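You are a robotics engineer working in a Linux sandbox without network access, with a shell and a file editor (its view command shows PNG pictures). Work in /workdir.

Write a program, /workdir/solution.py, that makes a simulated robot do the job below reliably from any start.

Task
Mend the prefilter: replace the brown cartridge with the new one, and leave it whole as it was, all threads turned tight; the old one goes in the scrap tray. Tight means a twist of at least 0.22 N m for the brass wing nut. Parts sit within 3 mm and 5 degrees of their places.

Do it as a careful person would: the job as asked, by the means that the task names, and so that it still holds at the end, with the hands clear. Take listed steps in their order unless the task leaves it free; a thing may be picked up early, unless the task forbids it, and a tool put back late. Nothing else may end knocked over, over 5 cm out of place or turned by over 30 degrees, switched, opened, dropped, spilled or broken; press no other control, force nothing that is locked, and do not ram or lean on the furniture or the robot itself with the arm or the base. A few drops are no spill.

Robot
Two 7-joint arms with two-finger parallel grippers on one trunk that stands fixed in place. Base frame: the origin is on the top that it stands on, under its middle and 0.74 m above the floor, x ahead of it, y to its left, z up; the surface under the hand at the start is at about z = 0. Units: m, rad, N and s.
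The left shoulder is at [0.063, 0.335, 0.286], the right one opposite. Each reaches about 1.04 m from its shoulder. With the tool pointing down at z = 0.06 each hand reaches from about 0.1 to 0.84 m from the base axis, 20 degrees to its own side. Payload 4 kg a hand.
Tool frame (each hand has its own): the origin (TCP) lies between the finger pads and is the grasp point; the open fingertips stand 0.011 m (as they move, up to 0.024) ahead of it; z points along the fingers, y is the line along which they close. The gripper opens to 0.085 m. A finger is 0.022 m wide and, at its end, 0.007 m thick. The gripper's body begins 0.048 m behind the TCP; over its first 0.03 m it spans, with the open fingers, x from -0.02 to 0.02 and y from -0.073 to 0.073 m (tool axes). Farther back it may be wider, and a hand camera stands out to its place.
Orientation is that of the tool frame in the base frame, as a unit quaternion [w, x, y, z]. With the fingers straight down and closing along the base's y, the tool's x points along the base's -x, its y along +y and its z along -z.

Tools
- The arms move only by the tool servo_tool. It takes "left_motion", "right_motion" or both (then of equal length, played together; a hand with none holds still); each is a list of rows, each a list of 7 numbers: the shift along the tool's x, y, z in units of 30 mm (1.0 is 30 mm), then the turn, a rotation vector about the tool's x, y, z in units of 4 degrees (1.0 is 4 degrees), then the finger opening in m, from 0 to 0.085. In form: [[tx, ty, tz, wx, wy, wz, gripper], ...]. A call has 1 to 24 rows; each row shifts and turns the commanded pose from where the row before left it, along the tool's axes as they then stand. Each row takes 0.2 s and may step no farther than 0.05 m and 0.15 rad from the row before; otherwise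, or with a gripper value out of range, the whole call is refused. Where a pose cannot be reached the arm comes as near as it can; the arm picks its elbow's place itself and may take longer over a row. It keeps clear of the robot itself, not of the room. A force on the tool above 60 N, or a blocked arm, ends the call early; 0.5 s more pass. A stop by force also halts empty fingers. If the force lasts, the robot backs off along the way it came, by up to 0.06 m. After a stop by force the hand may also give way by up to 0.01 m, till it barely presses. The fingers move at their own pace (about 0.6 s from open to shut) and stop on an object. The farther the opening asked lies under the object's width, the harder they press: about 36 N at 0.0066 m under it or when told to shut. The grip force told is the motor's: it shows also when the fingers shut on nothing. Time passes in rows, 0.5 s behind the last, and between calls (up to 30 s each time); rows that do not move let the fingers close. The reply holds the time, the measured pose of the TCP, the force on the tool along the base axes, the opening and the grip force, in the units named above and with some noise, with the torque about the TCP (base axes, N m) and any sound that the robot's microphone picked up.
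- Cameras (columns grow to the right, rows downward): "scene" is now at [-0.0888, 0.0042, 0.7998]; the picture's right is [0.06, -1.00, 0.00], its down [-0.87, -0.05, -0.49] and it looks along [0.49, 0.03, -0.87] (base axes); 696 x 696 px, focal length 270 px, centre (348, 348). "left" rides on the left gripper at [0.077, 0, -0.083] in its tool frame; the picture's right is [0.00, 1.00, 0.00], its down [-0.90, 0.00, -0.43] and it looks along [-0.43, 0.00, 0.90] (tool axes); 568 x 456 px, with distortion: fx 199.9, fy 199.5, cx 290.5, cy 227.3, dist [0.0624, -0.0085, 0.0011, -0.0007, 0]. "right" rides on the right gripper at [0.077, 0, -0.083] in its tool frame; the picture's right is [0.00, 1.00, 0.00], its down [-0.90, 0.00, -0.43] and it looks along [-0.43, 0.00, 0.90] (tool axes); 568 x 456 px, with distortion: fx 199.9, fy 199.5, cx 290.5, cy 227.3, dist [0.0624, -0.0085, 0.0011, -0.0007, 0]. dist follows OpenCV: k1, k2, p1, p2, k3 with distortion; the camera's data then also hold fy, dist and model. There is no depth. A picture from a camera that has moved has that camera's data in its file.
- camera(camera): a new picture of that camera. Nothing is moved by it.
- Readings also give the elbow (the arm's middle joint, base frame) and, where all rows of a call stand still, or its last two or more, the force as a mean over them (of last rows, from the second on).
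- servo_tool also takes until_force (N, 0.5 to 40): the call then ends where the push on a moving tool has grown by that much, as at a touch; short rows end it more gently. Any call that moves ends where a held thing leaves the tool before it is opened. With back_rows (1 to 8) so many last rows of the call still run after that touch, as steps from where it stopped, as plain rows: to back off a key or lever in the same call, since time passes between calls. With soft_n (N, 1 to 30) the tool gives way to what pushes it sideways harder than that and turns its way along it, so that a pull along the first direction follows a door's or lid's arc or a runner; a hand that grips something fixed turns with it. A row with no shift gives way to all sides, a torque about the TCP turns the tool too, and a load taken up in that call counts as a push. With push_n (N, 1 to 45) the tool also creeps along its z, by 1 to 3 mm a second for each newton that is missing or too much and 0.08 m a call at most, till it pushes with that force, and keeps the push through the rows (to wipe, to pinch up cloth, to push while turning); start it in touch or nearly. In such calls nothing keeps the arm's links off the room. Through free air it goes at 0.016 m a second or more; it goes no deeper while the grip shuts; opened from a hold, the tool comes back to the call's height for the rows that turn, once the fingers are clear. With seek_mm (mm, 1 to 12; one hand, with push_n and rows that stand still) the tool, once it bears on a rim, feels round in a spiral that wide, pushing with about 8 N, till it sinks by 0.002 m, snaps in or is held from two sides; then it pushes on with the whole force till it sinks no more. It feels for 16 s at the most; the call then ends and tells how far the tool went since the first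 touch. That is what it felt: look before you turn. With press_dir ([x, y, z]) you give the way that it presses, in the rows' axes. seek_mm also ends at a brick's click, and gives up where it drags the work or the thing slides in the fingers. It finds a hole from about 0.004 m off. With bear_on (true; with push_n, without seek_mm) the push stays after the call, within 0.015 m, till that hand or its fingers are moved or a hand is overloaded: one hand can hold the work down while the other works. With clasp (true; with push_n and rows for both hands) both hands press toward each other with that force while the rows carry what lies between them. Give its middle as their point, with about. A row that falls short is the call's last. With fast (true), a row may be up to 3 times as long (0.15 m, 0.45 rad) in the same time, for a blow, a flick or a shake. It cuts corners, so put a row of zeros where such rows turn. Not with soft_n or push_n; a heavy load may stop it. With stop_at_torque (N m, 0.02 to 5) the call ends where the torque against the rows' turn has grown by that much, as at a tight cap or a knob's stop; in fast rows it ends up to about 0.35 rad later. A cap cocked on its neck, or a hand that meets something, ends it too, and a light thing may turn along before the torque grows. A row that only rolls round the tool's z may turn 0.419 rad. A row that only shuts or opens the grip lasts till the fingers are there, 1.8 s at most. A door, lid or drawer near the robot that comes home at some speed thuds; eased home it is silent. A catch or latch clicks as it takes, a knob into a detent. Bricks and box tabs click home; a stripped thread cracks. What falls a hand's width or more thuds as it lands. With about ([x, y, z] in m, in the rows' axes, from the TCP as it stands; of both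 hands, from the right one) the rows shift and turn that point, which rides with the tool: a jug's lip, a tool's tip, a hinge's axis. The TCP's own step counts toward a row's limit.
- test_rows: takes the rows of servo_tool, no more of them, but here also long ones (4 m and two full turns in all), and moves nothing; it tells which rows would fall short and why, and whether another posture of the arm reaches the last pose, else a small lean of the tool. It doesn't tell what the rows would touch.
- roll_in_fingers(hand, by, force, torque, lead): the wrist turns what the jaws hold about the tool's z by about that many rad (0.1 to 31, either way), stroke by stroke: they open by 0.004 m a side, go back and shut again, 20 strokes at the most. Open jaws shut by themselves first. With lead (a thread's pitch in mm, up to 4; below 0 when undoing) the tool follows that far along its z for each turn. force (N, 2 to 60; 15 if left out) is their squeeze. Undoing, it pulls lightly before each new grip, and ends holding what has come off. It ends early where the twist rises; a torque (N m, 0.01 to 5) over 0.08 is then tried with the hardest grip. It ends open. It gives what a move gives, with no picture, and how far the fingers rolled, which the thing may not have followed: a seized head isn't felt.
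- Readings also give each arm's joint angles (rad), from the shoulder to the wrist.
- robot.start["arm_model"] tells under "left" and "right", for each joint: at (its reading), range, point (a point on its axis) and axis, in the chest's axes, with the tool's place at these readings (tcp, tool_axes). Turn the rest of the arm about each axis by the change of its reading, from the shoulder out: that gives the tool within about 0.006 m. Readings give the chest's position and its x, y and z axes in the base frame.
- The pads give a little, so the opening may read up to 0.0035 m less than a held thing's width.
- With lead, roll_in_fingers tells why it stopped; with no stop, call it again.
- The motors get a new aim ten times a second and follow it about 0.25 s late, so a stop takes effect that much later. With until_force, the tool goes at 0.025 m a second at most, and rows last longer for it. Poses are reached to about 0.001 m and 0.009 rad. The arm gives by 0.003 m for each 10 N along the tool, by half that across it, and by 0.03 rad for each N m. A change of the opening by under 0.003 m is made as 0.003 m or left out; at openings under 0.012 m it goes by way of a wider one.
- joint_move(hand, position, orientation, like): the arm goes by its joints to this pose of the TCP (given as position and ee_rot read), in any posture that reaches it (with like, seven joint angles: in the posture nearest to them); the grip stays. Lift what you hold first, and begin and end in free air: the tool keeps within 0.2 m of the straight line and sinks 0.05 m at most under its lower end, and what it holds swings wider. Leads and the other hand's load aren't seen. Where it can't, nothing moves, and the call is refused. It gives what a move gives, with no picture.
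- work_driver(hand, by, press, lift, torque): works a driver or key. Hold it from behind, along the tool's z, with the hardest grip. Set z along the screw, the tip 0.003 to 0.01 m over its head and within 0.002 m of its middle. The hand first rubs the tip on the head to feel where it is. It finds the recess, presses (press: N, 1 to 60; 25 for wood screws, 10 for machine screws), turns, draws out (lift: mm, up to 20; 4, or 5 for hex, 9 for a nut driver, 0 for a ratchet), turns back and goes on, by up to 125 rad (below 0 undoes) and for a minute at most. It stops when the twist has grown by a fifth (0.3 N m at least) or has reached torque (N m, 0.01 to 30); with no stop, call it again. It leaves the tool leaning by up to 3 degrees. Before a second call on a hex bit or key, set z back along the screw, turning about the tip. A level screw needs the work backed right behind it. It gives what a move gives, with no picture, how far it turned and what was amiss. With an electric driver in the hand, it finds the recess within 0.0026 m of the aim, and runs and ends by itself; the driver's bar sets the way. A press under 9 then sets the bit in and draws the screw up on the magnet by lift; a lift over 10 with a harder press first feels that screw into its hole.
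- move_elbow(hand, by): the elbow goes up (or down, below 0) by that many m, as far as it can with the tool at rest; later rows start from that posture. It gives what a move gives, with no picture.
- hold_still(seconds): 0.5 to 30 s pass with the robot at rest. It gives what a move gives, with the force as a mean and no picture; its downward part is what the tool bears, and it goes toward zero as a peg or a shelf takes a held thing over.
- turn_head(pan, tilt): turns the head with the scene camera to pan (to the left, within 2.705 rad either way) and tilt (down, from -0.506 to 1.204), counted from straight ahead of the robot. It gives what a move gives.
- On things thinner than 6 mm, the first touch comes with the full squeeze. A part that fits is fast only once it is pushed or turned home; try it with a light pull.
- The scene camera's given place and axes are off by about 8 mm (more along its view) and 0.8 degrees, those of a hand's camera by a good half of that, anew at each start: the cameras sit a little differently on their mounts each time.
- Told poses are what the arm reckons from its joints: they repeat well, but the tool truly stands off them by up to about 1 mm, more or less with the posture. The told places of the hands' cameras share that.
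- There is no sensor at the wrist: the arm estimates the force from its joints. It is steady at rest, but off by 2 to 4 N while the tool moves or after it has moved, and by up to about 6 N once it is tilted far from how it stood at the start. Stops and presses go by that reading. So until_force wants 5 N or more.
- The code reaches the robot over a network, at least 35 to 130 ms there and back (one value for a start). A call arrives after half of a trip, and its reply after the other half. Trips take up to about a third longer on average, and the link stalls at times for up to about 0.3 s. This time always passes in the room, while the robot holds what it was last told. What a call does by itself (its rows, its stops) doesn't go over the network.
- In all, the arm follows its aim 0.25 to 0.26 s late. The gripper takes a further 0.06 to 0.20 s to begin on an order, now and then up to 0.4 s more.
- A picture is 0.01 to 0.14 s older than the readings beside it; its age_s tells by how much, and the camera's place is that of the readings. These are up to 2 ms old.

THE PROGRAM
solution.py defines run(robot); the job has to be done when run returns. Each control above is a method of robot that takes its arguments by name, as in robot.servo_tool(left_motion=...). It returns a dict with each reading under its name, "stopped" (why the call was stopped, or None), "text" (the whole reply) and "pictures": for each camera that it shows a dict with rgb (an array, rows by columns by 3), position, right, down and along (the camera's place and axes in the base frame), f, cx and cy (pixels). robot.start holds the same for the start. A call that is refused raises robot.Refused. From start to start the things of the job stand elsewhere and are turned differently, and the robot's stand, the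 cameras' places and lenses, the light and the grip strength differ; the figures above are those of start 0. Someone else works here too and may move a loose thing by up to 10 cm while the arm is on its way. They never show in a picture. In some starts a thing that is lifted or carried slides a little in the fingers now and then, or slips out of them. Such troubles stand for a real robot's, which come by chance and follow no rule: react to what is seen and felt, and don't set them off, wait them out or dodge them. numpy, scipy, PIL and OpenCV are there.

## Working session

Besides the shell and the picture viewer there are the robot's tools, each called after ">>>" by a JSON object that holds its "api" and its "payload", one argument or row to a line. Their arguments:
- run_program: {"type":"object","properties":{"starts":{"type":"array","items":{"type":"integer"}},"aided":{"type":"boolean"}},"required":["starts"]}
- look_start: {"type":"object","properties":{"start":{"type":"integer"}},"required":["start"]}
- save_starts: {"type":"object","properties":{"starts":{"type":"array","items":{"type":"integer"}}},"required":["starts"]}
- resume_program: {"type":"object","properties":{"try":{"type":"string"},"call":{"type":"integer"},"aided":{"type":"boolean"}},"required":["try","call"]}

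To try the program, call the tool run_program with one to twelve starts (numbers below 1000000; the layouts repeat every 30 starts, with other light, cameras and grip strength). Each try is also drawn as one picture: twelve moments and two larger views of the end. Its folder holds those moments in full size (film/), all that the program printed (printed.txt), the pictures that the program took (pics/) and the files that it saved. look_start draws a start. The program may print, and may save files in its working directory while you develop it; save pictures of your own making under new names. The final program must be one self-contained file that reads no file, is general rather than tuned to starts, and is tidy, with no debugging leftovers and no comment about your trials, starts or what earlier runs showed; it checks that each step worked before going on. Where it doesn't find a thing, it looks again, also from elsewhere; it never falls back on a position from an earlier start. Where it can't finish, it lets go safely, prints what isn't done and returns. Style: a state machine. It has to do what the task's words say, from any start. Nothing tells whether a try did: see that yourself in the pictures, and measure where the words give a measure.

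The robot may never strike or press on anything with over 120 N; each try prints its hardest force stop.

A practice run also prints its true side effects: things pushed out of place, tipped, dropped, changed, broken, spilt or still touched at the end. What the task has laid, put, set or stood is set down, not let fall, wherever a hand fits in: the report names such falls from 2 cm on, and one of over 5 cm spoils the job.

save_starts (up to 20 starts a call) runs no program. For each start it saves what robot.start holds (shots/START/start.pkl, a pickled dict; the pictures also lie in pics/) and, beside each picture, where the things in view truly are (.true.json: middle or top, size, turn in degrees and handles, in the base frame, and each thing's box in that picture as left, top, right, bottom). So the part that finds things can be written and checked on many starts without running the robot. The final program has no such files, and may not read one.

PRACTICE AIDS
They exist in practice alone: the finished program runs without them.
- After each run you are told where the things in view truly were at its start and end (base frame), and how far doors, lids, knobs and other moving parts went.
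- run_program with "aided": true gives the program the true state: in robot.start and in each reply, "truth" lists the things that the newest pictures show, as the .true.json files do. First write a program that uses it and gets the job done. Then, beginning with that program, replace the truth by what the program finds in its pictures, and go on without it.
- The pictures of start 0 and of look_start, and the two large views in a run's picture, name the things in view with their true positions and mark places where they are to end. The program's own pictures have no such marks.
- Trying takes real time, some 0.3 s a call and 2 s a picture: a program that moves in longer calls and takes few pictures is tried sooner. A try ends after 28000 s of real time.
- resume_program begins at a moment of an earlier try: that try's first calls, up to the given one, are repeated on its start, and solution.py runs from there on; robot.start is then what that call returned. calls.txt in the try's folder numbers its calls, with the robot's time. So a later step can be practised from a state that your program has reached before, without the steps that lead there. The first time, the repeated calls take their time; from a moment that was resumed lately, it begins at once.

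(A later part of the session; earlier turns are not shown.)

View /workdir/dev/m1.png

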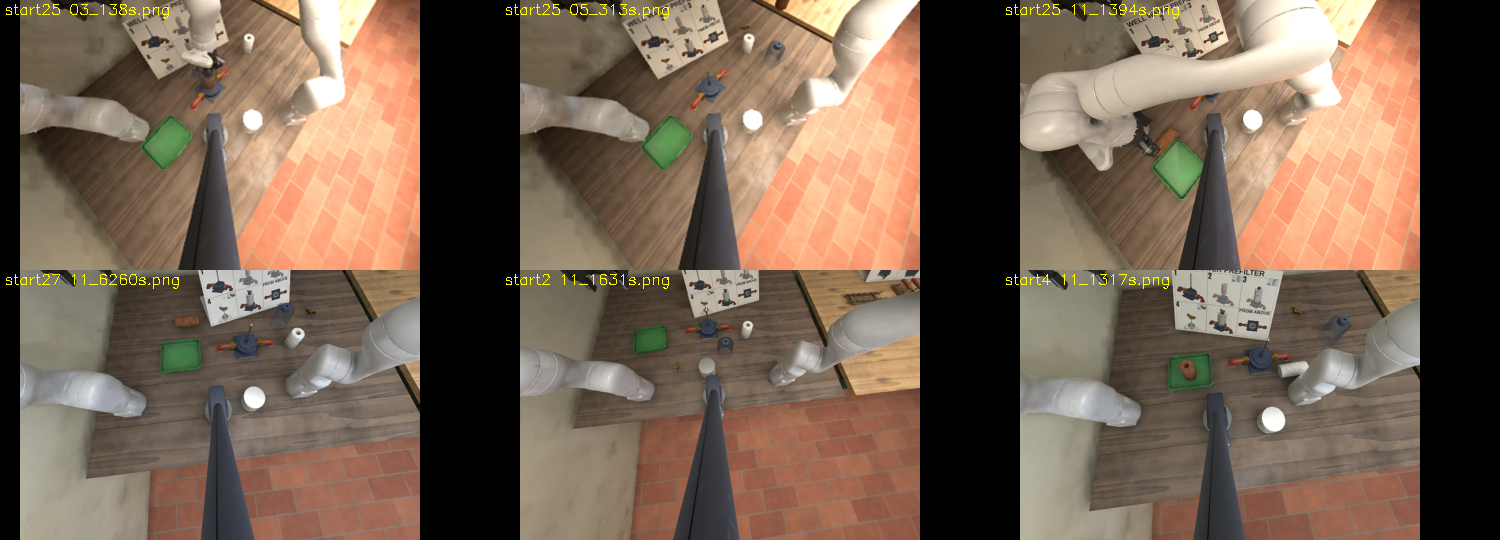

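```bash
cd /workdir; ls; ls dev; wc -l dev/main.py; sed -n 1,420p dev/main.py
```

```text
dev
pics
runs
shots
solution.py
start0
J.pkl
a1.py
a2.py
a3.py
base.py
build.sh
c1.py
c2.py
c3.py
data.py
e1.py
e10.py
e11.py
e2.py
e3.py
e4.py
e5.py
e6.py
e7.py
e8.py
e9.py
ed.py
exp1.py
lib.py
m1.png
m2.png
main.py
main_v1.py
mont.py
p.py
rp.py
shim.py
sv.py
t1.py
t2.py
t3.py
t4.py
t5.py
tr.sh
v.py
x.py
1318 dev/main.py
"""Change the cartridge of a well-water prefilter.

The filter is a stack on a threaded rod: cartridge, clear dome, wing nut. A state
machine (Job) takes the stack apart, scraps the old cartridge and builds it up
again. Everything is found in pictures; every descent is guarded by force. A part
that has moved or fallen is looked for, stood up if need be, and taken again.

Units are m, rad, N and N m; places are in the base frame.
"""
import math
from dataclasses import dataclass, replace

import cv2
import numpy as np
from scipy import optimize
from scipy.spatial import cKDTree
from scipy.spatial.transform import Rotation

PI = math.pi
UP = np.array([0.0, 0.0, 1.0])


# ---------------------------------------------------------------- geometry

def at(xy, z):
    return np.array([xy[0], xy[1], z], float)


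def heading(angle):
    return np.array([math.cos(angle), math.sin(angle)])


def apart(a, b):
    """Level distance between points, or arrays of points."""
    return np.linalg.norm(np.asarray(a)[..., :2] - np.asarray(b)[..., :2], axis=-1)


def wrap(angle):
    return (angle + PI) % (2 * PI) - PI


def circle(count):
    return np.arange(count) * 2 * PI / count


def attitude(yaw, tilt):
    """Axes that are tipped about y, then turned about the vertical."""
    (c, s), (ct, st) = heading(yaw), heading(tilt)
    return np.array([[c * ct, -s, c * st], [s * ct, c, s * st], [-st, 0.0, ct]])


def tool_axes(yaw, lean=0.0):
    """Fingers down, camera on the side away from yaw; a lean above 0 lowers the camera."""
    return attitude(yaw, PI - lean)


def offsets(reach, cell):
    steps = np.arange(-round(reach / cell), round(reach / cell) + 1) * cell
    return np.meshgrid(steps, steps, indexing="ij")


def level_grid(centre, z, reach, cell):
    x, y = offsets(reach, cell)
    return np.stack([centre[0] + x, centre[1] + y, np.full_like(x, z)], -1)


def column(xy, radius, height):
    """Points on an upright cylinder that stands on the table."""
    ring = [xy[:2] + r * heading(a) for a in circle(12) for r in (radius / 2, radius)]
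    return np.array([at(p, z) for p in ring for z in np.arange(height, 0, -0.015)])


# ---------------------------------------------------------------- what things look like

def strip(x0, x1, y0, y1):
    return lambda x, y: (x0 <= x) & (x <= x1) & (y0 <= y) & (y <= y1)


def box(x0, x1, y0, y1):
    """A strip together with its mirror image across the x axis."""
    return lambda x, y: strip(x0, x1, y0, y1)(x, abs(y))


def boxes(x0, x1, y0, y1):
    """A strip together with its mirror images across both axes."""
    return lambda x, y: strip(x0, x1, y0, y1)(abs(x), abs(y))


def band(inner, outer):
    return lambda x, y: (inner <= np.hypot(x, y)) & (np.hypot(x, y) <= outer)


@dataclass(frozen=True)
class Pattern:
    """A thing from above: patches (colour, wanted or not, shape) on a level plane."""
    z: float
    size: float
    period: float
    patches: tuple


FILTER = Pattern(0.03, 0.13, PI, (
    ("red", True, box(0.08, 0.12, 0, 0.009)),
    ("red", True, box(-0.12, -0.08, 0, 0.009)),
    ("red", False, boxes(0.08, 0.12, 0.025, 0.04)),
    ("blue", True, boxes(0, 0.04, 0, 0.04))))
TRAY = Pattern(0.02, 0.11, PI, (
    ("green", True, boxes(0, 0.068, 0, 0.083)),
    ("wood", False, boxes(0, 0.068, 0, 0.083))))
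LEAFLET_FOOT = Pattern(0.0, 0.25, 2 * PI, (
    ("wood", True, box(-0.03, -0.003, 0, 0.21)),
    ("white", False, box(-0.02, -0.003, 0, 0.21)),
    ("wood", False, box(0.003, 0.02, 0, 0.205)),
    ("white", True, box(0.003, 0.02, 0, 0.205)),
    ("white", False, box(0, 0.03, 0.215, 0.24))))
NUT_AFAR = Pattern(0.012, 0.04, PI, (
    ("brass", True, boxes(0, 0.006, 0, 0.022)),
    ("brass", False, boxes(0.015, 0.025, 0, 0.025)),
    ("white", False, band(0.028, 0.04))))
NUT_WINGS = Pattern(0.014, 0.03, PI, (
    ("brass", True, band(0.005, 0.009)),
    ("brass", True, boxes(0, 0.003, 0.011, 0.025)),
    ("brass", False, boxes(0.006, 0.012, 0.011, 0.025))))
NUT_LYING = Pattern(0.011, 0.035, 2 * PI, (
    ("brass", True, box(-0.0115, 0.002, 0, 0.009)),
    ("brass", True, box(0.001, 0.0115, 0.016, 0.026)),
    ("brass", False, box(0.005, 0.014, 0, 0.008)),
    ("brass", False, box(-0.016, -0.007, 0.018, 0.028))))
DOME_STANDING = Pattern(0.147, 0.05, 0, (
    ("blue", True, band(0.007, 0.016)),
    ("blue", False, band(0.023, 0.036)),
    ("white", False, band(0.045, 0.05))))
DOME_LYING = Pattern(0.04, 0.1, 2 * PI, (
    ("blue", True, box(0.053, 0.072, 0, 0.017)),
    ("blue", False, box(0.075, 0.085, 0, 0.02)),
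    ("blue", False, box(-0.07, 0.045, 0, 0.035)),
    ("glass", True, box(-0.07, 0.045, 0, 0.037)),
    ("glass", False, box(-0.07, 0.045, 0.042, 0.052))))


def standing_cartridge(colour):
    return Pattern(0.11, 0.04, 0, (
        (colour, True, band(0.013, 0.024)),
        ("white", False, band(0, 0.007)),
        (colour, False, band(0.03, 0.04))))


def lying_cartridge(colour):
    return Pattern(0.026, 0.08, PI, (
        (colour, True, boxes(0, 0.053, 0, 0.022)),
        (colour, False, strip(-0.053, 0.053, 0.029, 0.04)),
        (colour, False, strip(-0.053, 0.053, -0.04, -0.029)),
        (colour, False, box(0.06, 0.07, 0, 0.022)),
        (colour, False, box(-0.07, -0.06, 0, 0.022))))


# ---------------------------------------------------------------- the parts

STANDING, LYING, INVERTED = 0.0, PI / 2, PI


@dataclass(frozen=True)
class Part:
    """Heights count from the part's foot."""
    name: str
    colour: str
    height: float
    radius: float
    face: float        # height of the flat face round the bore
    bore: float        # radius of the bore
    rim: float         # radius within which that face is even
    width: float       # between the fingers
    grip: float        # height of the TCP when it is held from above
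    seat: float        # height of the foot over the table when it is put on the rod
    looks: tuple       # (tilt, pattern) for each way in which it can rest
    lifting: tuple     # grips from above when it lies: (along, z, turn, width)
    righting: tuple    # leaning grips that allow a quarter roll towards upright: (along, z, lean, width)

    @property
    def carry(self):
        return max(SAFE_HEIGHT, self.grip + ROD_TOP + 0.017)


def cartridge(name, colour):
    return Part(name, colour, height=0.11, radius=0.026, face=0.11, bore=0.01, rim=0.02,
                width=0.052, grip=0.111, seat=0.053,
                looks=((STANDING, standing_cartridge(colour)), (LYING, lying_cartridge(colour))),
                lifting=((0.0, 0.031, 0.0, 0.052),),
                righting=((0.04, 0.03, -0.78, 0.052), (0.04, 0.031, 0.6, 0.052)))


OLD = cartridge("brown cartridge", "brown")
NEW = cartridge("new cartridge", "white")
DOME = Part("dome", "blue", height=0.147, radius=0.0385, face=0.147, bore=0.005, rim=0.012,
            width=0.035, grip=0.151, seat=0.045,
            looks=((STANDING, DOME_STANDING), (LYING, DOME_LYING)),
            lifting=((0.066, 0.048, 0.0, 0.035),),
            righting=((0.0775, 0.045, -0.78, 0.035), (0.076, 0.048, 0.6, 0.035)))
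NUT = Part("wing nut", "brass", height=0.023, radius=0.0088, face=0.014, bore=0.0043, rim=0.008,
           width=0.0176, grip=0.026, seat=0.2, looks=((STANDING, NUT_AFAR),),
           lifting=((0.004, 0.022, 0.0, 0.052), (-0.004, 0.026, PI / 2, 0.018)),
           righting=((0.013, 0.0215, -0.96, 0.052), (0.009, 0.0235, 0.6, 0.052)))

ROD_TOP = 0.207
NUT_HOME = 0.192       # the nut's foot when it is screwed down
NUT_SPAN = 0.052
WING_TIP = 0.004       # the wings are widest this far above the nut's middle
FLATS = PI / 8         # the hub's flats lie this far off the wings
HALF_PITCH = 0.000625
TIGHT = 0.9            # twist to reach; the reading wanders by a third of it
TRAY_FLOOR = 0.004
TRAY_INSIDE = np.array([0.067, 0.082])

WORKSPACE = np.array([0.3, -0.1])
HOMES = {"right": (0.30, -0.47, 0.45), "left": (0.28, 0.27, 0.45)}
SAFE_HEIGHT = 0.32     # the empty hand passes over everything
HOVER = 0.045
LIFT = 0.025           # clears the table
OPEN = 0.085
CAMERA_OFFSET = 0.077
ROOMY = 0.04           # a wider gap than this is no better


@dataclass(frozen=True)
class Pose:
    """Where a loose part rests. Its z runs from foot to top, the nut's wings along its y."""
    xy: np.ndarray
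    yaw: float = 0.0
    tilt: float = STANDING
    floor: float = 0.0

    def middle(self, part):
        return at(self.xy, self.floor + (part.radius if self.tilt == LYING else part.height / 2))

    def footprint(self, part):
        """Columns (xy, radius, height) that cover the part."""
        top = 2 * self.middle(part)[2]
        if part is NUT:
            return [(self.xy, NUT_SPAN / 2, top)]
        ends = np.linspace(-1, 1, 5) * (part.height / 2 - part.radius / 2) * math.sin(self.tilt)
        return [(self.xy + along * heading(self.yaw), part.radius, top) for along in ends]


@dataclass(frozen=True)
class Grip:
    place: np.ndarray
    axes: np.ndarray
    width: float
    result: float      # the tilt in which the part can be set down with this grip
    cost: float = 0.0

    @property
    def opening(self):
        return min(OPEN, self.width + 0.03)

    @property
    def straight(self):
        return self.result == STANDING and self.axes[2, 2] < -0.999


def upright_grips(part, pose, leans=(0.0,)):
    if part is NUT:
        yaws = [pose.yaw + side * PI / 2 + flat for side in (-1, 1) for flat in (-FLATS, FLATS)]
    else:
        yaws = circle(24)
    place = at(pose.xy, pose.floor + part.grip)
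    return [Grip(place, tool_axes(yaw, lean), part.width, pose.tilt, 0.025 + 0.01 * abs(lean) if lean else 0.0)
            for lean in leans for yaw in yaws]


def lifting_grips(part, pose):
    """Grips that only serve to move a fallen part to a better place."""
    if pose.tilt == INVERTED:
        return [replace(grip, cost=0.03) for grip in upright_grips(part, pose)]
    return [Grip(at(pose.xy + along * heading(pose.yaw), pose.floor + z),
                 tool_axes(pose.yaw + turn + flip), width, LYING, 0.03)
            for along, z, turn, width in part.lifting for flip in (0.0, PI)]


def righting_grips(part, pose):
    """From the top end, leaning, so that the wrist can roll the part by a quarter turn."""
    back = WING_TIP if pose.tilt == INVERTED else 0.0
    return [Grip(at(pose.xy + (along - back) * heading(pose.yaw), pose.floor + z),
                 tool_axes(pose.yaw + PI * (lean > 0), lean), width, pose.tilt - PI / 2)
            for along, z, lean, width in part.righting]


# ---------------------------------------------------------------- pictures

def ramp(value, zero, one):
    return np.clip((value - zero) / (one - zero), 0.0, 1.0)


def smear(image, kernel):
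    return cv2.filter2D(image, -1, kernel.astype(np.float32), borderType=cv2.BORDER_REPLICATE)


class Leaflet:
    """The leaning card with the instructions. Its drawings look much like the parts."""
    HALF_WIDTH, LENGTH, LEAN = 0.21, 0.324, math.radians(35)

    def __init__(self, xy, yaw):
        self.foot, self.axes = at(xy, 0.0), attitude(yaw, self.LEAN)  # x into the card, z up along it

    def covers(self, local, margin):
        return (abs(local[..., 1]) < self.HALF_WIDTH + margin) & (local[..., 2] < self.LENGTH + margin)

    def in_line(self, eye, points):
        """Whether the line of sight through each point meets the card."""
        eye, points = ((p - self.foot) @ self.axes for p in (eye, points))
        along = eye[0] / (eye[0] - points[..., 0] + 1e-9)
        crossing = eye + (points - eye) * along[..., None]
        return (along > 0) & (crossing[..., 2] > -0.012) & self.covers(crossing, 0.02)

    def outline(self, points):
        """The given points without those that float over the card, and points on the card."""
        local = (points - self.foot) @ self.axes
        floating = self.covers(local, 0.03) & (local[:, 0] < 0) & ((points - self.foot)[:, :2] @ self.axes[:2, 0] > -0.02)
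        card = [[0, y, z] for y in np.linspace(-1, 1, 43) * self.HALF_WIDTH for z in np.linspace(0, self.LENGTH, 33)]
        return np.concatenate([points[~floating], self.foot + card @ self.axes.T])


class View:
    """A picture with its camera. Colours are judged against the wood of the table."""

    def __init__(self, camera, picture, correction, wood, leaflet):
        self.leaflet = leaflet
        self.told_place = np.array(picture["position"], float)
        self.told_axes = np.array([picture[key] for key in ("right", "down", "along")], float).T
        self.focal = np.array([picture["f"], picture.get("fy", picture["f"])])
        self.centre = np.array([picture["cx"], picture["cy"]])
        self.lens = np.array(picture.get("dist", np.zeros(5)), float)
        self.correct(correction)

        level = np.log(cv2.GaussianBlur(np.asarray(picture["rgb"], np.float32), (0, 0), 0.7) + 4)
        red, green, blue = np.moveaxis(level, -1, 0)
        tone = np.dstack([green, red - green, green - blue])
        self.clear = np.ones_like(green)
        if camera != "scene":
            self.clear[int(0.55 * len(green)):] = 0  # the fingers show below this row
        self.wood = self.wood_tone(tone, wood)

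        light, warm, yellow = np.moveaxis(tone - self.wood, -1, 0)
        cool, gold = -(warm + yellow), yellow - warm
        self.maps = {
            "light": light,
            "gold": gold,
            "wood": ramp(np.hypot(warm, yellow), 0.12, 0.08) * ramp(light, 0.65, 0.5),
            "red": ramp(warm - abs(yellow), 0.12, 0.27),
            "green": ramp(-warm, 0.3, 0.45),
            "blue": ramp(cool, 0.26, 0.38) * ramp(yellow, -0.1, -0.17),
            "glass": ramp(cool, 0.05, 0.18) * ramp(light, 0.7, 0.5),
            "white": ramp(light + 2 * np.minimum(cool, 0.2), 0.45, 0.8)
                     * ramp(cool, 0.02, 0.1) * ramp(cool, 0.48, 0.38) * ramp(gold, 0.3, 0.2),
            "brass": ramp(gold, 0.1, 0.3) * ramp(warm, -0.3, -0.2),
            "brown": ramp(np.minimum(warm, yellow), 0.06, 0.15) * ramp(gold, 0.25, 0.12),
        }

    def correct(self, correction):
        """Shift and turn the camera on its mount."""
        self.place = self.told_place + self.told_axes @ correction[:3]
        self.axes = self.told_axes @ Rotation.from_rotvec(correction[3:]).as_matrix()

    def wood_tone(self, tone, guess):
        """The commonest tone near the guess, on the plane of the table."""
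        table = level_grid(WORKSPACE, 0.0, 0.32, 0.006)
        samples = self.sample(tone, table)[self.sample(self.clear, table) > 0.99]
        if guess is None:
            by_warmth = samples[samples[:, 1].argsort()]
            guess = np.median(by_warmth[len(samples) // 2: len(samples) * 4 // 5], 0)
        for _ in range(3):
            alike = np.linalg.norm((samples - guess)[:, 1:], axis=1) < 0.06
            if alike.sum() > 100:
                guess = np.median(samples[alike], 0)
        return guess

    def project(self, points):
        x, y, z = np.moveaxis((points - self.place) @ self.axes, -1, 0)
        x, y = (np.clip(v / np.maximum(z, 1e-6), -3, 3) for v in (x, y))
        k1, k2, p1, p2, k3 = self.lens
        r = np.minimum(x * x + y * y, 5.0)
        gain = 1 + r * (k1 + r * (k2 + r * k3))
        bent = [x * gain + 2 * p1 * x * y + p2 * (r + 2 * x * x),
                y * gain + 2 * p2 * x * y + p1 * (r + 2 * y * y)]
        return np.stack(bent, -1) * self.focal + self.centre

    def sample(self, image, grid):
        pixels = self.project(grid).astype(np.float32)
        return cv2.remap(image, pixels[..., 0], pixels[..., 1], cv2.INTER_LINEAR)

    def sees(self, grid):
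        seen = self.sample(self.clear, grid)
        return seen * ~self.leaflet.in_line(self.place, grid) if self.leaflet else seen

    def slope(self, point):
        """Level shift for each m of height along the line of sight to a point."""
        return (point - self.place)[:2] / (point - self.place)[2]


def shares(views, colours, grid):
    """For each colour and point, the share of the views that see the point in that colour."""
    seen = [view.sees(grid) for view in views]
    count = np.maximum(sum(seen), min(2, len(views)))
    return {colour: sum(view.sample(view.maps[colour], grid) * sees for view, sees in zip(views, seen)) / count
            for colour in colours}


def search(views, pattern, centre, reach, cell, count=1, turns=24):
    """The best fits (score from 0 to 1, xy, yaw) of a pattern within reach of a centre."""
    grid = level_grid(centre, pattern.z, reach + pattern.size, cell)
    maps = shares(views, {colour for colour, _, _ in pattern.patches}, grid)
    x, y = offsets(pattern.size, cell)
    yaws = np.arange(max(1, round(turns * pattern.period / PI))) * PI / turns
    scores = np.ones((len(yaws), *grid.shape[:2]), np.float32)
    for score, yaw in zip(scores, yaws):
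        c, s = heading(yaw)
        for colour, wanted, shape in pattern.patches:
            inside = shape(c * x + s * y, c * y - s * x)
            found = smear(maps[colour], inside / max(inside.sum(), 1))
            score *= found if wanted else 1 - found
```

```bash
cd /workdir; sed -n 420,860p dev/main.py
```

```text
            score *= found if wanted else 1 - found
    top = scores.max(0) * (apart(grid, centre) <= reach)
    fits = []
    for _ in range(count):
        i, j = np.unravel_index(top.argmax(), top.shape)
        fits.append((top[i, j], grid[i, j, :2], yaws[scores[:, i, j].argmax()]))
        top = top * (apart(grid, grid[i, j]) > 0.05)
    return fits


def find_bore(view, part, near, reach, shade="light"):
    """The middle of a part's bore, at the height of near; None if it isn't clearly seen.

    The bore is darker than the face round it; with the rod in the nut it is less golden.
    """
    cell = max(part.bore / 20, reach / 150)
    radius = np.hypot(*offsets(part.rim, cell))
    disc = (radius <= part.rim) / np.sum(radius <= part.rim)
    step = np.clip((radius - part.bore) / (0.25 * part.bore), -1, 1)
    step -= np.sum(step * disc)
    step /= math.sqrt(np.sum(step ** 2 * disc))
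    face = disc * (radius > 1.2 * part.bore)

    grid = level_grid(near, near[2], reach + part.rim, cell)
    patch = view.sample(view.maps[shade], grid)
    spread = smear(patch ** 2, disc) - smear(patch, disc) ** 2
    match = smear(patch, step * disc) / np.sqrt(spread + 0.03 ** 2)
    match *= smear(view.sample(view.maps[part.colour], grid), face / face.sum()) > 0.25
    match *= apart(grid, near) <= reach
    best = np.unravel_index(match.argmax(), match.shape)
    return grid[best] if match[best] > 0.7 else None


def fit_mount(views, marks):
    """From several sightings of one mark: the camera's error, the mark's xy, the misfit in pixels."""
    pixels = [view.project(mark) for view, mark in zip(views, marks)]
    likely = np.array([0.004] * 3 + [0.007] * 3)

    def misfit(guess):
        for view in views:
            view.correct(guess[:6])
        mark = at(guess[6:], marks[0][2])
        errors = [view.project(mark) - pixel for view, pixel in zip(views, pixels)]
        return np.concatenate([*errors, 0.4 * guess[:6] / likely])

    start = np.concatenate([np.zeros(6), np.median(marks, 0)[:2]])
    fit = optimize.least_squares(misfit, start, x_scale=0.005, loss="soft_l1", f_scale=0.8).x
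    return fit[:6], fit[6:], np.mean(abs(misfit(fit)[:-6]))


def carve(views):
    """Points that may be solid: the views see no table through them."""
    ground = level_grid(WORKSPACE, 0.0, 0.7, 0.01)
    solid = np.ones(ground.shape[:2], bool)
    levels = np.arange(0.0, 0.4, 0.02)
    top = np.full(solid.shape, -1.0)
    for z in levels:
        grid = ground + z * UP
        seen = sum(view.sample(view.clear, grid) for view in views)
        through = 0.0
        for view in views:
            low = view.maps["wood"] + view.maps["green"] * (z > 0.03)
            through = through + view.sample(cv2.erode(low * view.clear, np.ones((3, 3))), grid)
        # Shaded feet take on the table's colour, so low levels need no footing.
        solid = (solid | (z < 0.09)) & (through < np.clip(0.25 * seen, 0.6, 1.5))
        top[solid] = z
    return np.concatenate([ground[top >= z] + z * UP for z in levels])


# ---------------------------------------------------------------- the arms

class Trouble(Exception):
    """A step did not work out."""


class Slipped(Trouble):
    """The held part has left the fingers."""


class Arm:
    """One arm. Keeps the commanded pose, since servo rows are steps from it."""

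    def __init__(self, robot, name):
        self.robot, self.name, self.home = robot, name, np.array(HOMES[name])
        self.neighbour = next(home for other, home in HOMES.items() if other != name)
        self.side = 1 if name == "right" else -1
        model = robot.start["arm_model"][name]
        joints = np.array(model["point"])
        self.shoulder = np.array(robot.start["chest position"]) + at(joints[0], joints[1][2])
        self.links = [np.linalg.norm(b - a) for a, b in (
            (joints[1], joints[3]), (joints[3], joints[5]), (joints[5], np.array(model["tcp"])))]
        self.low, self.high = np.array(model["range"]).T
        self.reply = robot.start
        self.opening = OPEN
        self.load = None    # width of what the fingers carry
        self.aim = None     # the pose last made for
        self.failures = []  # aims at which something went wrong
        self.adopt_pose()

    def read(self, key):
        return np.array(self.reply[f"{self.name}_{key}"])

    def adopt_pose(self):
        w, x, y, z = self.read("ee_rot")
        self.place, self.axes = self.read("position"), Rotation.from_quat([x, y, z, w]).as_matrix()

    def posture(self, place, axes):
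        """Joint angles for a pose with the elbow up; None if they are too near their ends."""
        upper, fore, hand = self.links
        x, y, z = place - hand * axes[:, 2] - self.shoulder
        bend = (x * x + y * y + z * z - upper ** 2 - fore ** 2) / (2 * upper * fore)
        if abs(bend) > 0.95:
            return None
        swing, elbow = math.atan2(y, x), math.acos(bend)
        lift = math.atan2(math.hypot(x, y), z) - math.atan2(fore * math.sin(elbow), upper + fore * bend)
        wrist = attitude(swing, lift + elbow).T @ axes
        twist, roll = math.atan2(wrist[1, 2], wrist[0, 2]), math.atan2(-wrist[2, 1], wrist[2, 0])
        flex = math.acos(np.clip(wrist[2, 2], -1, 1))
        angles = np.array([self.side * swing, lift, 0, elbow, -self.side * twist, flex, -self.side * roll])
        spare = np.minimum(angles - self.low, self.high - angles)
        return angles if np.all(spare > [0.5, 0.1, 0, 0.07, 0.3, 0.07, 0.3]) and flex > 0.4 else None

    def hand_spheres(self, place, axes, opening):
        """Centres and radii of spheres that cover fingers, gripper, wrist and camera."""
        spheres = np.array(
            [[0, side * y, z, r] for side in (-1, 1) for y, z, r in (
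                (opening / 2 + 0.004, 0.005, 0.01), (opening / 2 + 0.012, -0.02, 0.014),
                (opening / 4 + 0.033, -0.055, 0.02))]
            + [[0, 0, z, 0.045] for z in (-0.1, -0.16, -0.22, -0.28, -0.33)]
            + [[0.08, 0, -0.092, 0.025], [0.06, -0.025, -0.16, 0.03], [0.06, 0.025, -0.16, 0.03]])
        return place + spheres[:, :3] @ axes.T, spheres[:, 3]

    def gap(self, obstacles, place, axes, opening):
        """The room round the hand in a pose; -inf if the arm cannot take that pose."""
        centres, radii = self.hand_spheres(place, axes, opening)
        barred = np.min(centres[:, 2] - radii) < 0 or np.min(apart(centres, self.neighbour)) < 0.145
        if barred or self.posture(place, axes) is None:
            return -math.inf
        return min(ROOMY, np.min(obstacles.query(centres, distance_upper_bound=0.1)[0] - radii))

    def merit(self, obstacles, place, axes, opening, over=SAFE_HEIGHT):
        """How good a pose is to come down to: its gap, less for wrist travel and for failures there."""
        angles = self.posture(at(place, max(over, place[2])), axes)
        if angles is None:
            return -math.inf
        travel = abs(angles[6] - self.read("joint angles")[6])
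        failures = sum(apart(place, p) < 0.03 and np.trace(axes.T @ a) > 2.8 for p, a in self.failures)
        return self.gap(obstacles, place, axes, opening) - 0.001 * travel - 0.02 * failures

    def can_glide(self, obstacles, place, axes):
        """Whether the straight way to a pose is free and keeps the arm in one posture."""
        start, turn = at(self.place, place[2]), Rotation.from_matrix(self.axes.T @ axes).as_rotvec()
        way = [(start + part * (place - start), self.axes @ Rotation.from_rotvec(part * turn).as_matrix())
               for part in np.linspace(0, 1, 9)]
        if any(self.gap(obstacles, *pose, self.load) < 0.01 for pose in way):
            return False
        return np.max(abs(np.diff([self.posture(*pose) for pose in way], axis=0))) < 0.5

    def rows_to(self, place, axes=None, pace=0.03):
        turn = np.zeros(3) if axes is None else Rotation.from_matrix(self.axes.T @ axes).as_rotvec()
        shift = place - self.place
        count = math.ceil(max(np.linalg.norm(shift) / pace, np.linalg.norm(turn) / 0.14, 1))
        return self.rows(shift, turn, count)

    def rows_round(self, angle, rise=0.0, pace=0.4):
        """Turn about the vertical, anticlockwise from above, with the fingers down."""
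        return self.rows(rise * UP, -angle * UP, math.ceil(abs(angle) / pace))

    def rows_grip(self, opening):
        self.opening = opening
        return self.rows(np.zeros(3), np.zeros(3), 1)

    def rows(self, shift, turn, count):
        rows, step = [], Rotation.from_rotvec(turn / count).as_matrix()
        for _ in range(count):
            row = [*(self.axes.T @ shift / count / 0.03), *(turn / count / math.radians(4)), self.opening]
            rows.append([float(value) for value in row])
            self.axes = self.axes @ step
        self.place = self.place + shift
        return rows

    def note(self, reply, guarded=False):
        """Take in a reply; tell whether a guard stopped the call."""
        self.reply = reply
        stopped = reply["stopped"]
        if stopped:
            self.adopt_pose()
        if self.load and ("left the tool" in (stopped or "") or self.read("opening") < self.load - 0.008):
            self.load = None
            raise Slipped("the part slipped out of the fingers")
        if stopped and not guarded:
            raise Trouble(f"the {self.name} arm was stopped: {stopped}")
        return bool(stopped)

    def play(self, rows, **guard):
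        for first in range(0, len(rows), 24):
            motion = {f"{self.name}_motion": rows[first:first + 24]}
            if self.note(self.robot.servo_tool(**motion, **guard), bool(guard)):
                return True
        return False

    def fingers(self, opening):
        self.load = None
        self.play(self.rows_grip(opening))

    def move(self, place, axes=None, within=0.002):
        """A straight move through free air, corrected by the measured place."""
        for _ in range(4):
            self.play(self.rows_to(place, axes))
            miss = np.linalg.norm(self.read("position") - place)
            if miss <= within:
                return
            self.place = self.read("position")
        if miss > 0.004:
            raise Trouble(f"the {self.name} hand fell short of its aim")

    def feel_down(self, z, force):
        """Go straight down to z; tell whether something was touched on the way."""
        return self.play(self.rows_to(at(self.place, z), pace=force / 1500), until_force=force)

    def lower(self, z):
        """Go down to z where nothing should be in the way."""
        aim = at(self.place, z)
        if self.feel_down(z, 14) or np.linalg.norm(self.read("position") - aim) > 0.004:
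            raise Trouble(f"the {self.name} hand was held up on its way down")

    def rise(self, z):
        """Straight up to z, slowly at first in case the hand is in touch with something."""
        if self.place[2] < z - 0.002:
            self.play(self.rows_to(at(self.place, min(z, self.place[2] + 0.012)), pace=0.004))
            self.move(at(self.place, z))

    def go(self, place, axes, over=SAFE_HEIGHT):
        """Up to the height over, across by the joints, and down to the pose."""
        above, self.aim = at(place, max(over, place[2])), (place, axes)
        angles = self.posture(above, axes)
        if angles is None:
            raise Trouble(f"the place is out of the {self.name} arm's reach")
        self.rise(over)
        x, y, z, w = Rotation.from_matrix(axes).as_quat().tolist()
        self.note(self.robot.joint_move(hand=self.name, position=above.tolist(),
                                        orientation=[w, x, y, z], like=angles.tolist()))
        self.place, self.axes = above, axes
        if np.linalg.norm(self.read("position") - above) > 0.004:
            self.adopt_pose()
            raise Trouble(f"the {self.name} hand fell short of its aim")
        if place[2] < above[2]:
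            self.lower(place[2])

    def go_home(self):
        if np.linalg.norm(self.place - self.home) > 0.01:
            self.go(self.home, tool_axes(PI))


# ---------------------------------------------------------------- the job

TABLE, SCRAP, ROD = "on the table", "in the scrap tray", "on the filter"
TAKE_APART = [(NUT, TABLE), (DOME, TABLE)]
BUILD_UP = [(NEW, ROD), (DOME, ROD), (NUT, ROD)]
MOST_SETBACKS = 36
MOST_STATES = 400


@dataclass(frozen=True)
class Hold:
    """A part in the fingers, with the tool's pose in the part's own frame."""
    arm: Arm
    grip: Grip
    source: Pose
    offset: np.ndarray
    axes: np.ndarray

    def tool_pose(self, part, pose, lift=0.0):
        frame = attitude(pose.yaw, pose.tilt)
        return pose.middle(part) + frame @ self.offset + lift * UP, frame @ self.axes


class Job:
    """The state machine. Each state does one thing, checks it and returns the next state."""

    def __init__(self, robot):
        self.robot = robot
        self.right = Arm(robot, "right")
        self.left = Arm(robot, "left")
        self.arms = (self.right, self.left)
        self.corrections = {camera: np.zeros(6) for camera in ("scene", "left", "right")}
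        self.wood = dict.fromkeys(self.corrections)
        self.views = []         # the latest pictures
        self.clutter = None     # points that the hands keep away from
        self.axis = None        # xy of the rod
        self.pipes = None       # yaw of the filter's pipes
        self.tray = None
        self.leaflet = None
        self.on_rod = {OLD, DOME, NUT}
        self.poses = {}         # loose parts whose pose is known
        self.hints = {}         # for the others, the places to look at first
        self.hold = None
        self.steps = [(NEW, TABLE), *TAKE_APART, (OLD, SCRAP), *BUILD_UP, (OLD, SCRAP)]
        self.thread = 0         # half turns that it took to undo the nut
        self.half_turns = 0     # and those that it has been done up by since
        self.setbacks = 0

    def run(self):
        state = self.decide
        for _ in range(MOST_STATES):
            try:
                state = state()
            except (Trouble, self.robot.Refused) as trouble:
                print(f"{state.__name__}: {trouble}")
                self.setbacks += 1
                state = self.take_stock if isinstance(trouble, Slipped) else self.back_off
            if state is None:
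                print("Done: the new cartridge is in, the nut is tight, the old cartridge is in the tray.")
                return
            if self.setbacks > MOST_SETBACKS:
                break
        self.give_up()

    @property
    def part(self):
        return self.steps[0][0]

    @property
    def goal(self):
        return self.steps[0][1]

    # -------- states

    def decide(self):
        """Choose what the first open step needs next."""
        if self.axis is None:
            return self.survey
        if not self.steps:
            return self.withdraw
        part, goal = self.steps[0]
        if self.hold:
            if goal == SCRAP and self.tray_spots(self.hold):
                return self.scrap
            return self.mount if goal == ROD and self.fit_to_mount(self.hold) else self.park
        if part in self.on_rod:
            if part is NUT:
                return self.tighten if goal == ROD else self.unscrew
            return self.tick_off if goal == ROD else self.take_off
        if part not in self.poses:
            return self.find
        pose = self.poses[part]
        reached = self.in_tray(pose.xy, part.radius) if goal == SCRAP else goal == TABLE and pose.tilt == STANDING
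        return self.tick_off if reached else self.pick

    def tick_off(self):
        part, goal = self.steps.pop(0)
        print(f"The {part.name} is {goal}.")
        return self.decide

    def survey(self):
        """Find the tray and the filter."""
        for wide in (False, True):
            views = self.overview(wide)
            score, xy, yaw = search(views, TRAY, WORKSPACE, 0.6, 0.005)[0]
            if score < 0.25:
                continue
            self.tray = Pose(xy, yaw)
            for score, xy, _ in search(views, FILTER, WORKSPACE, 0.35, 0.004, count=3):
                if score > 0.01 and self.calibrate(xy):
                    self.pipes = search(self.views, FILTER, self.axis, 0.002, 0.002)[0][2]
                    self.locate_leaflet()
                    self.map_table()
                    self.hints[NEW] = self.candidates(NEW, self.views)[:2]
                    return self.decide
        raise Trouble("the filter or the tray was not found")

    def find(self):
        """Look for the part where it was last, then all over the table."""
        part = self.part
        for xy in self.guesses(part):
            pose = self.examine(part, xy)
            if pose:
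                self.poses[part] = pose
                self.map_table()
                return self.decide
        self.setbacks += MOST_SETBACKS // 3
        raise Trouble(f"the {part.name} was not found")

    def unscrew(self):
        """Undo the nut by half turns; a light pull after each tells when it is free."""
        arm = self.right
        z = NUT_HOME + NUT.grip
        self.straddle_nut(z, FLATS)
        half_turns = 0
        for _ in range(30):
            before = arm.read("position")[2]
            arm.play(arm.rows_grip(0.0) + arm.rows_round(PI, HALF_PITCH)
                     + arm.rows_to(arm.place + 0.004 * UP) + arm.rows_grip(0.0))
            self.check_width(arm, NUT.width)
            half_turns += 1
            z += HALF_PITCH
            if arm.read("position")[2] - before > 0.003:
                break
            arm.play(arm.rows_grip(0.07) + arm.rows_to(at(self.axis, z)) + arm.rows_round(-PI))
        else:
            raise Trouble("the nut does not come off")
        self.thread, self.half_turns = max(self.thread, half_turns), 0
        grip = Grip(at(self.axis, NUT.seat + NUT.grip), tool_axes(PI / 2 + FLATS), NUT.width, STANDING)
        self.take(arm, grip, Pose(self.axis, floor=NUT.seat))
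        arm.play(arm.rows_round(-PI))  # turning back brings the elbow up again
        return self.decide

    def take_off(self):
        """Lift the dome or a cartridge off the rod."""
        part = self.part
        pose = Pose(self.axis, floor=part.seat)
        arm, grip = self.choose_grip(upright_grips(part, pose), self.obstacles([(self.axis, 0.06)]))
        self.engage(arm, grip.opening).go(grip.place + HOVER * UP, grip.axes)
        if arm.feel_down(grip.place[2], 10):  # it hangs on the rod above its seat
            arm.move(arm.place + 0.011 * UP)
        arm.fingers(0.0)
        self.take(arm, grip, pose)
        return self.decide

    def pick(self):
        """Take a loose part in the way that suits its pose and the room round it."""
        part = self.part
        pose = self.poses.pop(part)
        self.hints[part] = [pose.xy]
        options = [(grip, way) for way in self.readings(part, pose) for grip in self.grips(part, way)]
        arm, grip = self.choose_grip([grip for grip, _ in options], self.obstacles(pose.footprint(part)))
        pose = next(way for option, way in options if option is grip)
        self.engage(arm, OPEN).go(grip.place + HOVER * UP, grip.axes)
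        if grip.straight and arm is self.right:
            centred = self.centre_over(arm, part, pose)
            if centred is None:
                print(f"The {part.name} is not where it was.")
                return self.find
            grip = replace(grip, place=at(centred.xy, grip.place[2]))
            pose = centred
        arm.fingers(grip.opening)
        if arm.feel_down(grip.place[2], 10) and arm.place[2] > grip.place[2] + 0.008:
            raise Trouble(f"the fingers did not get down beside the {part.name}")
        arm.fingers(0.0)
        self.take(arm, grip, pose)
        return self.decide
```

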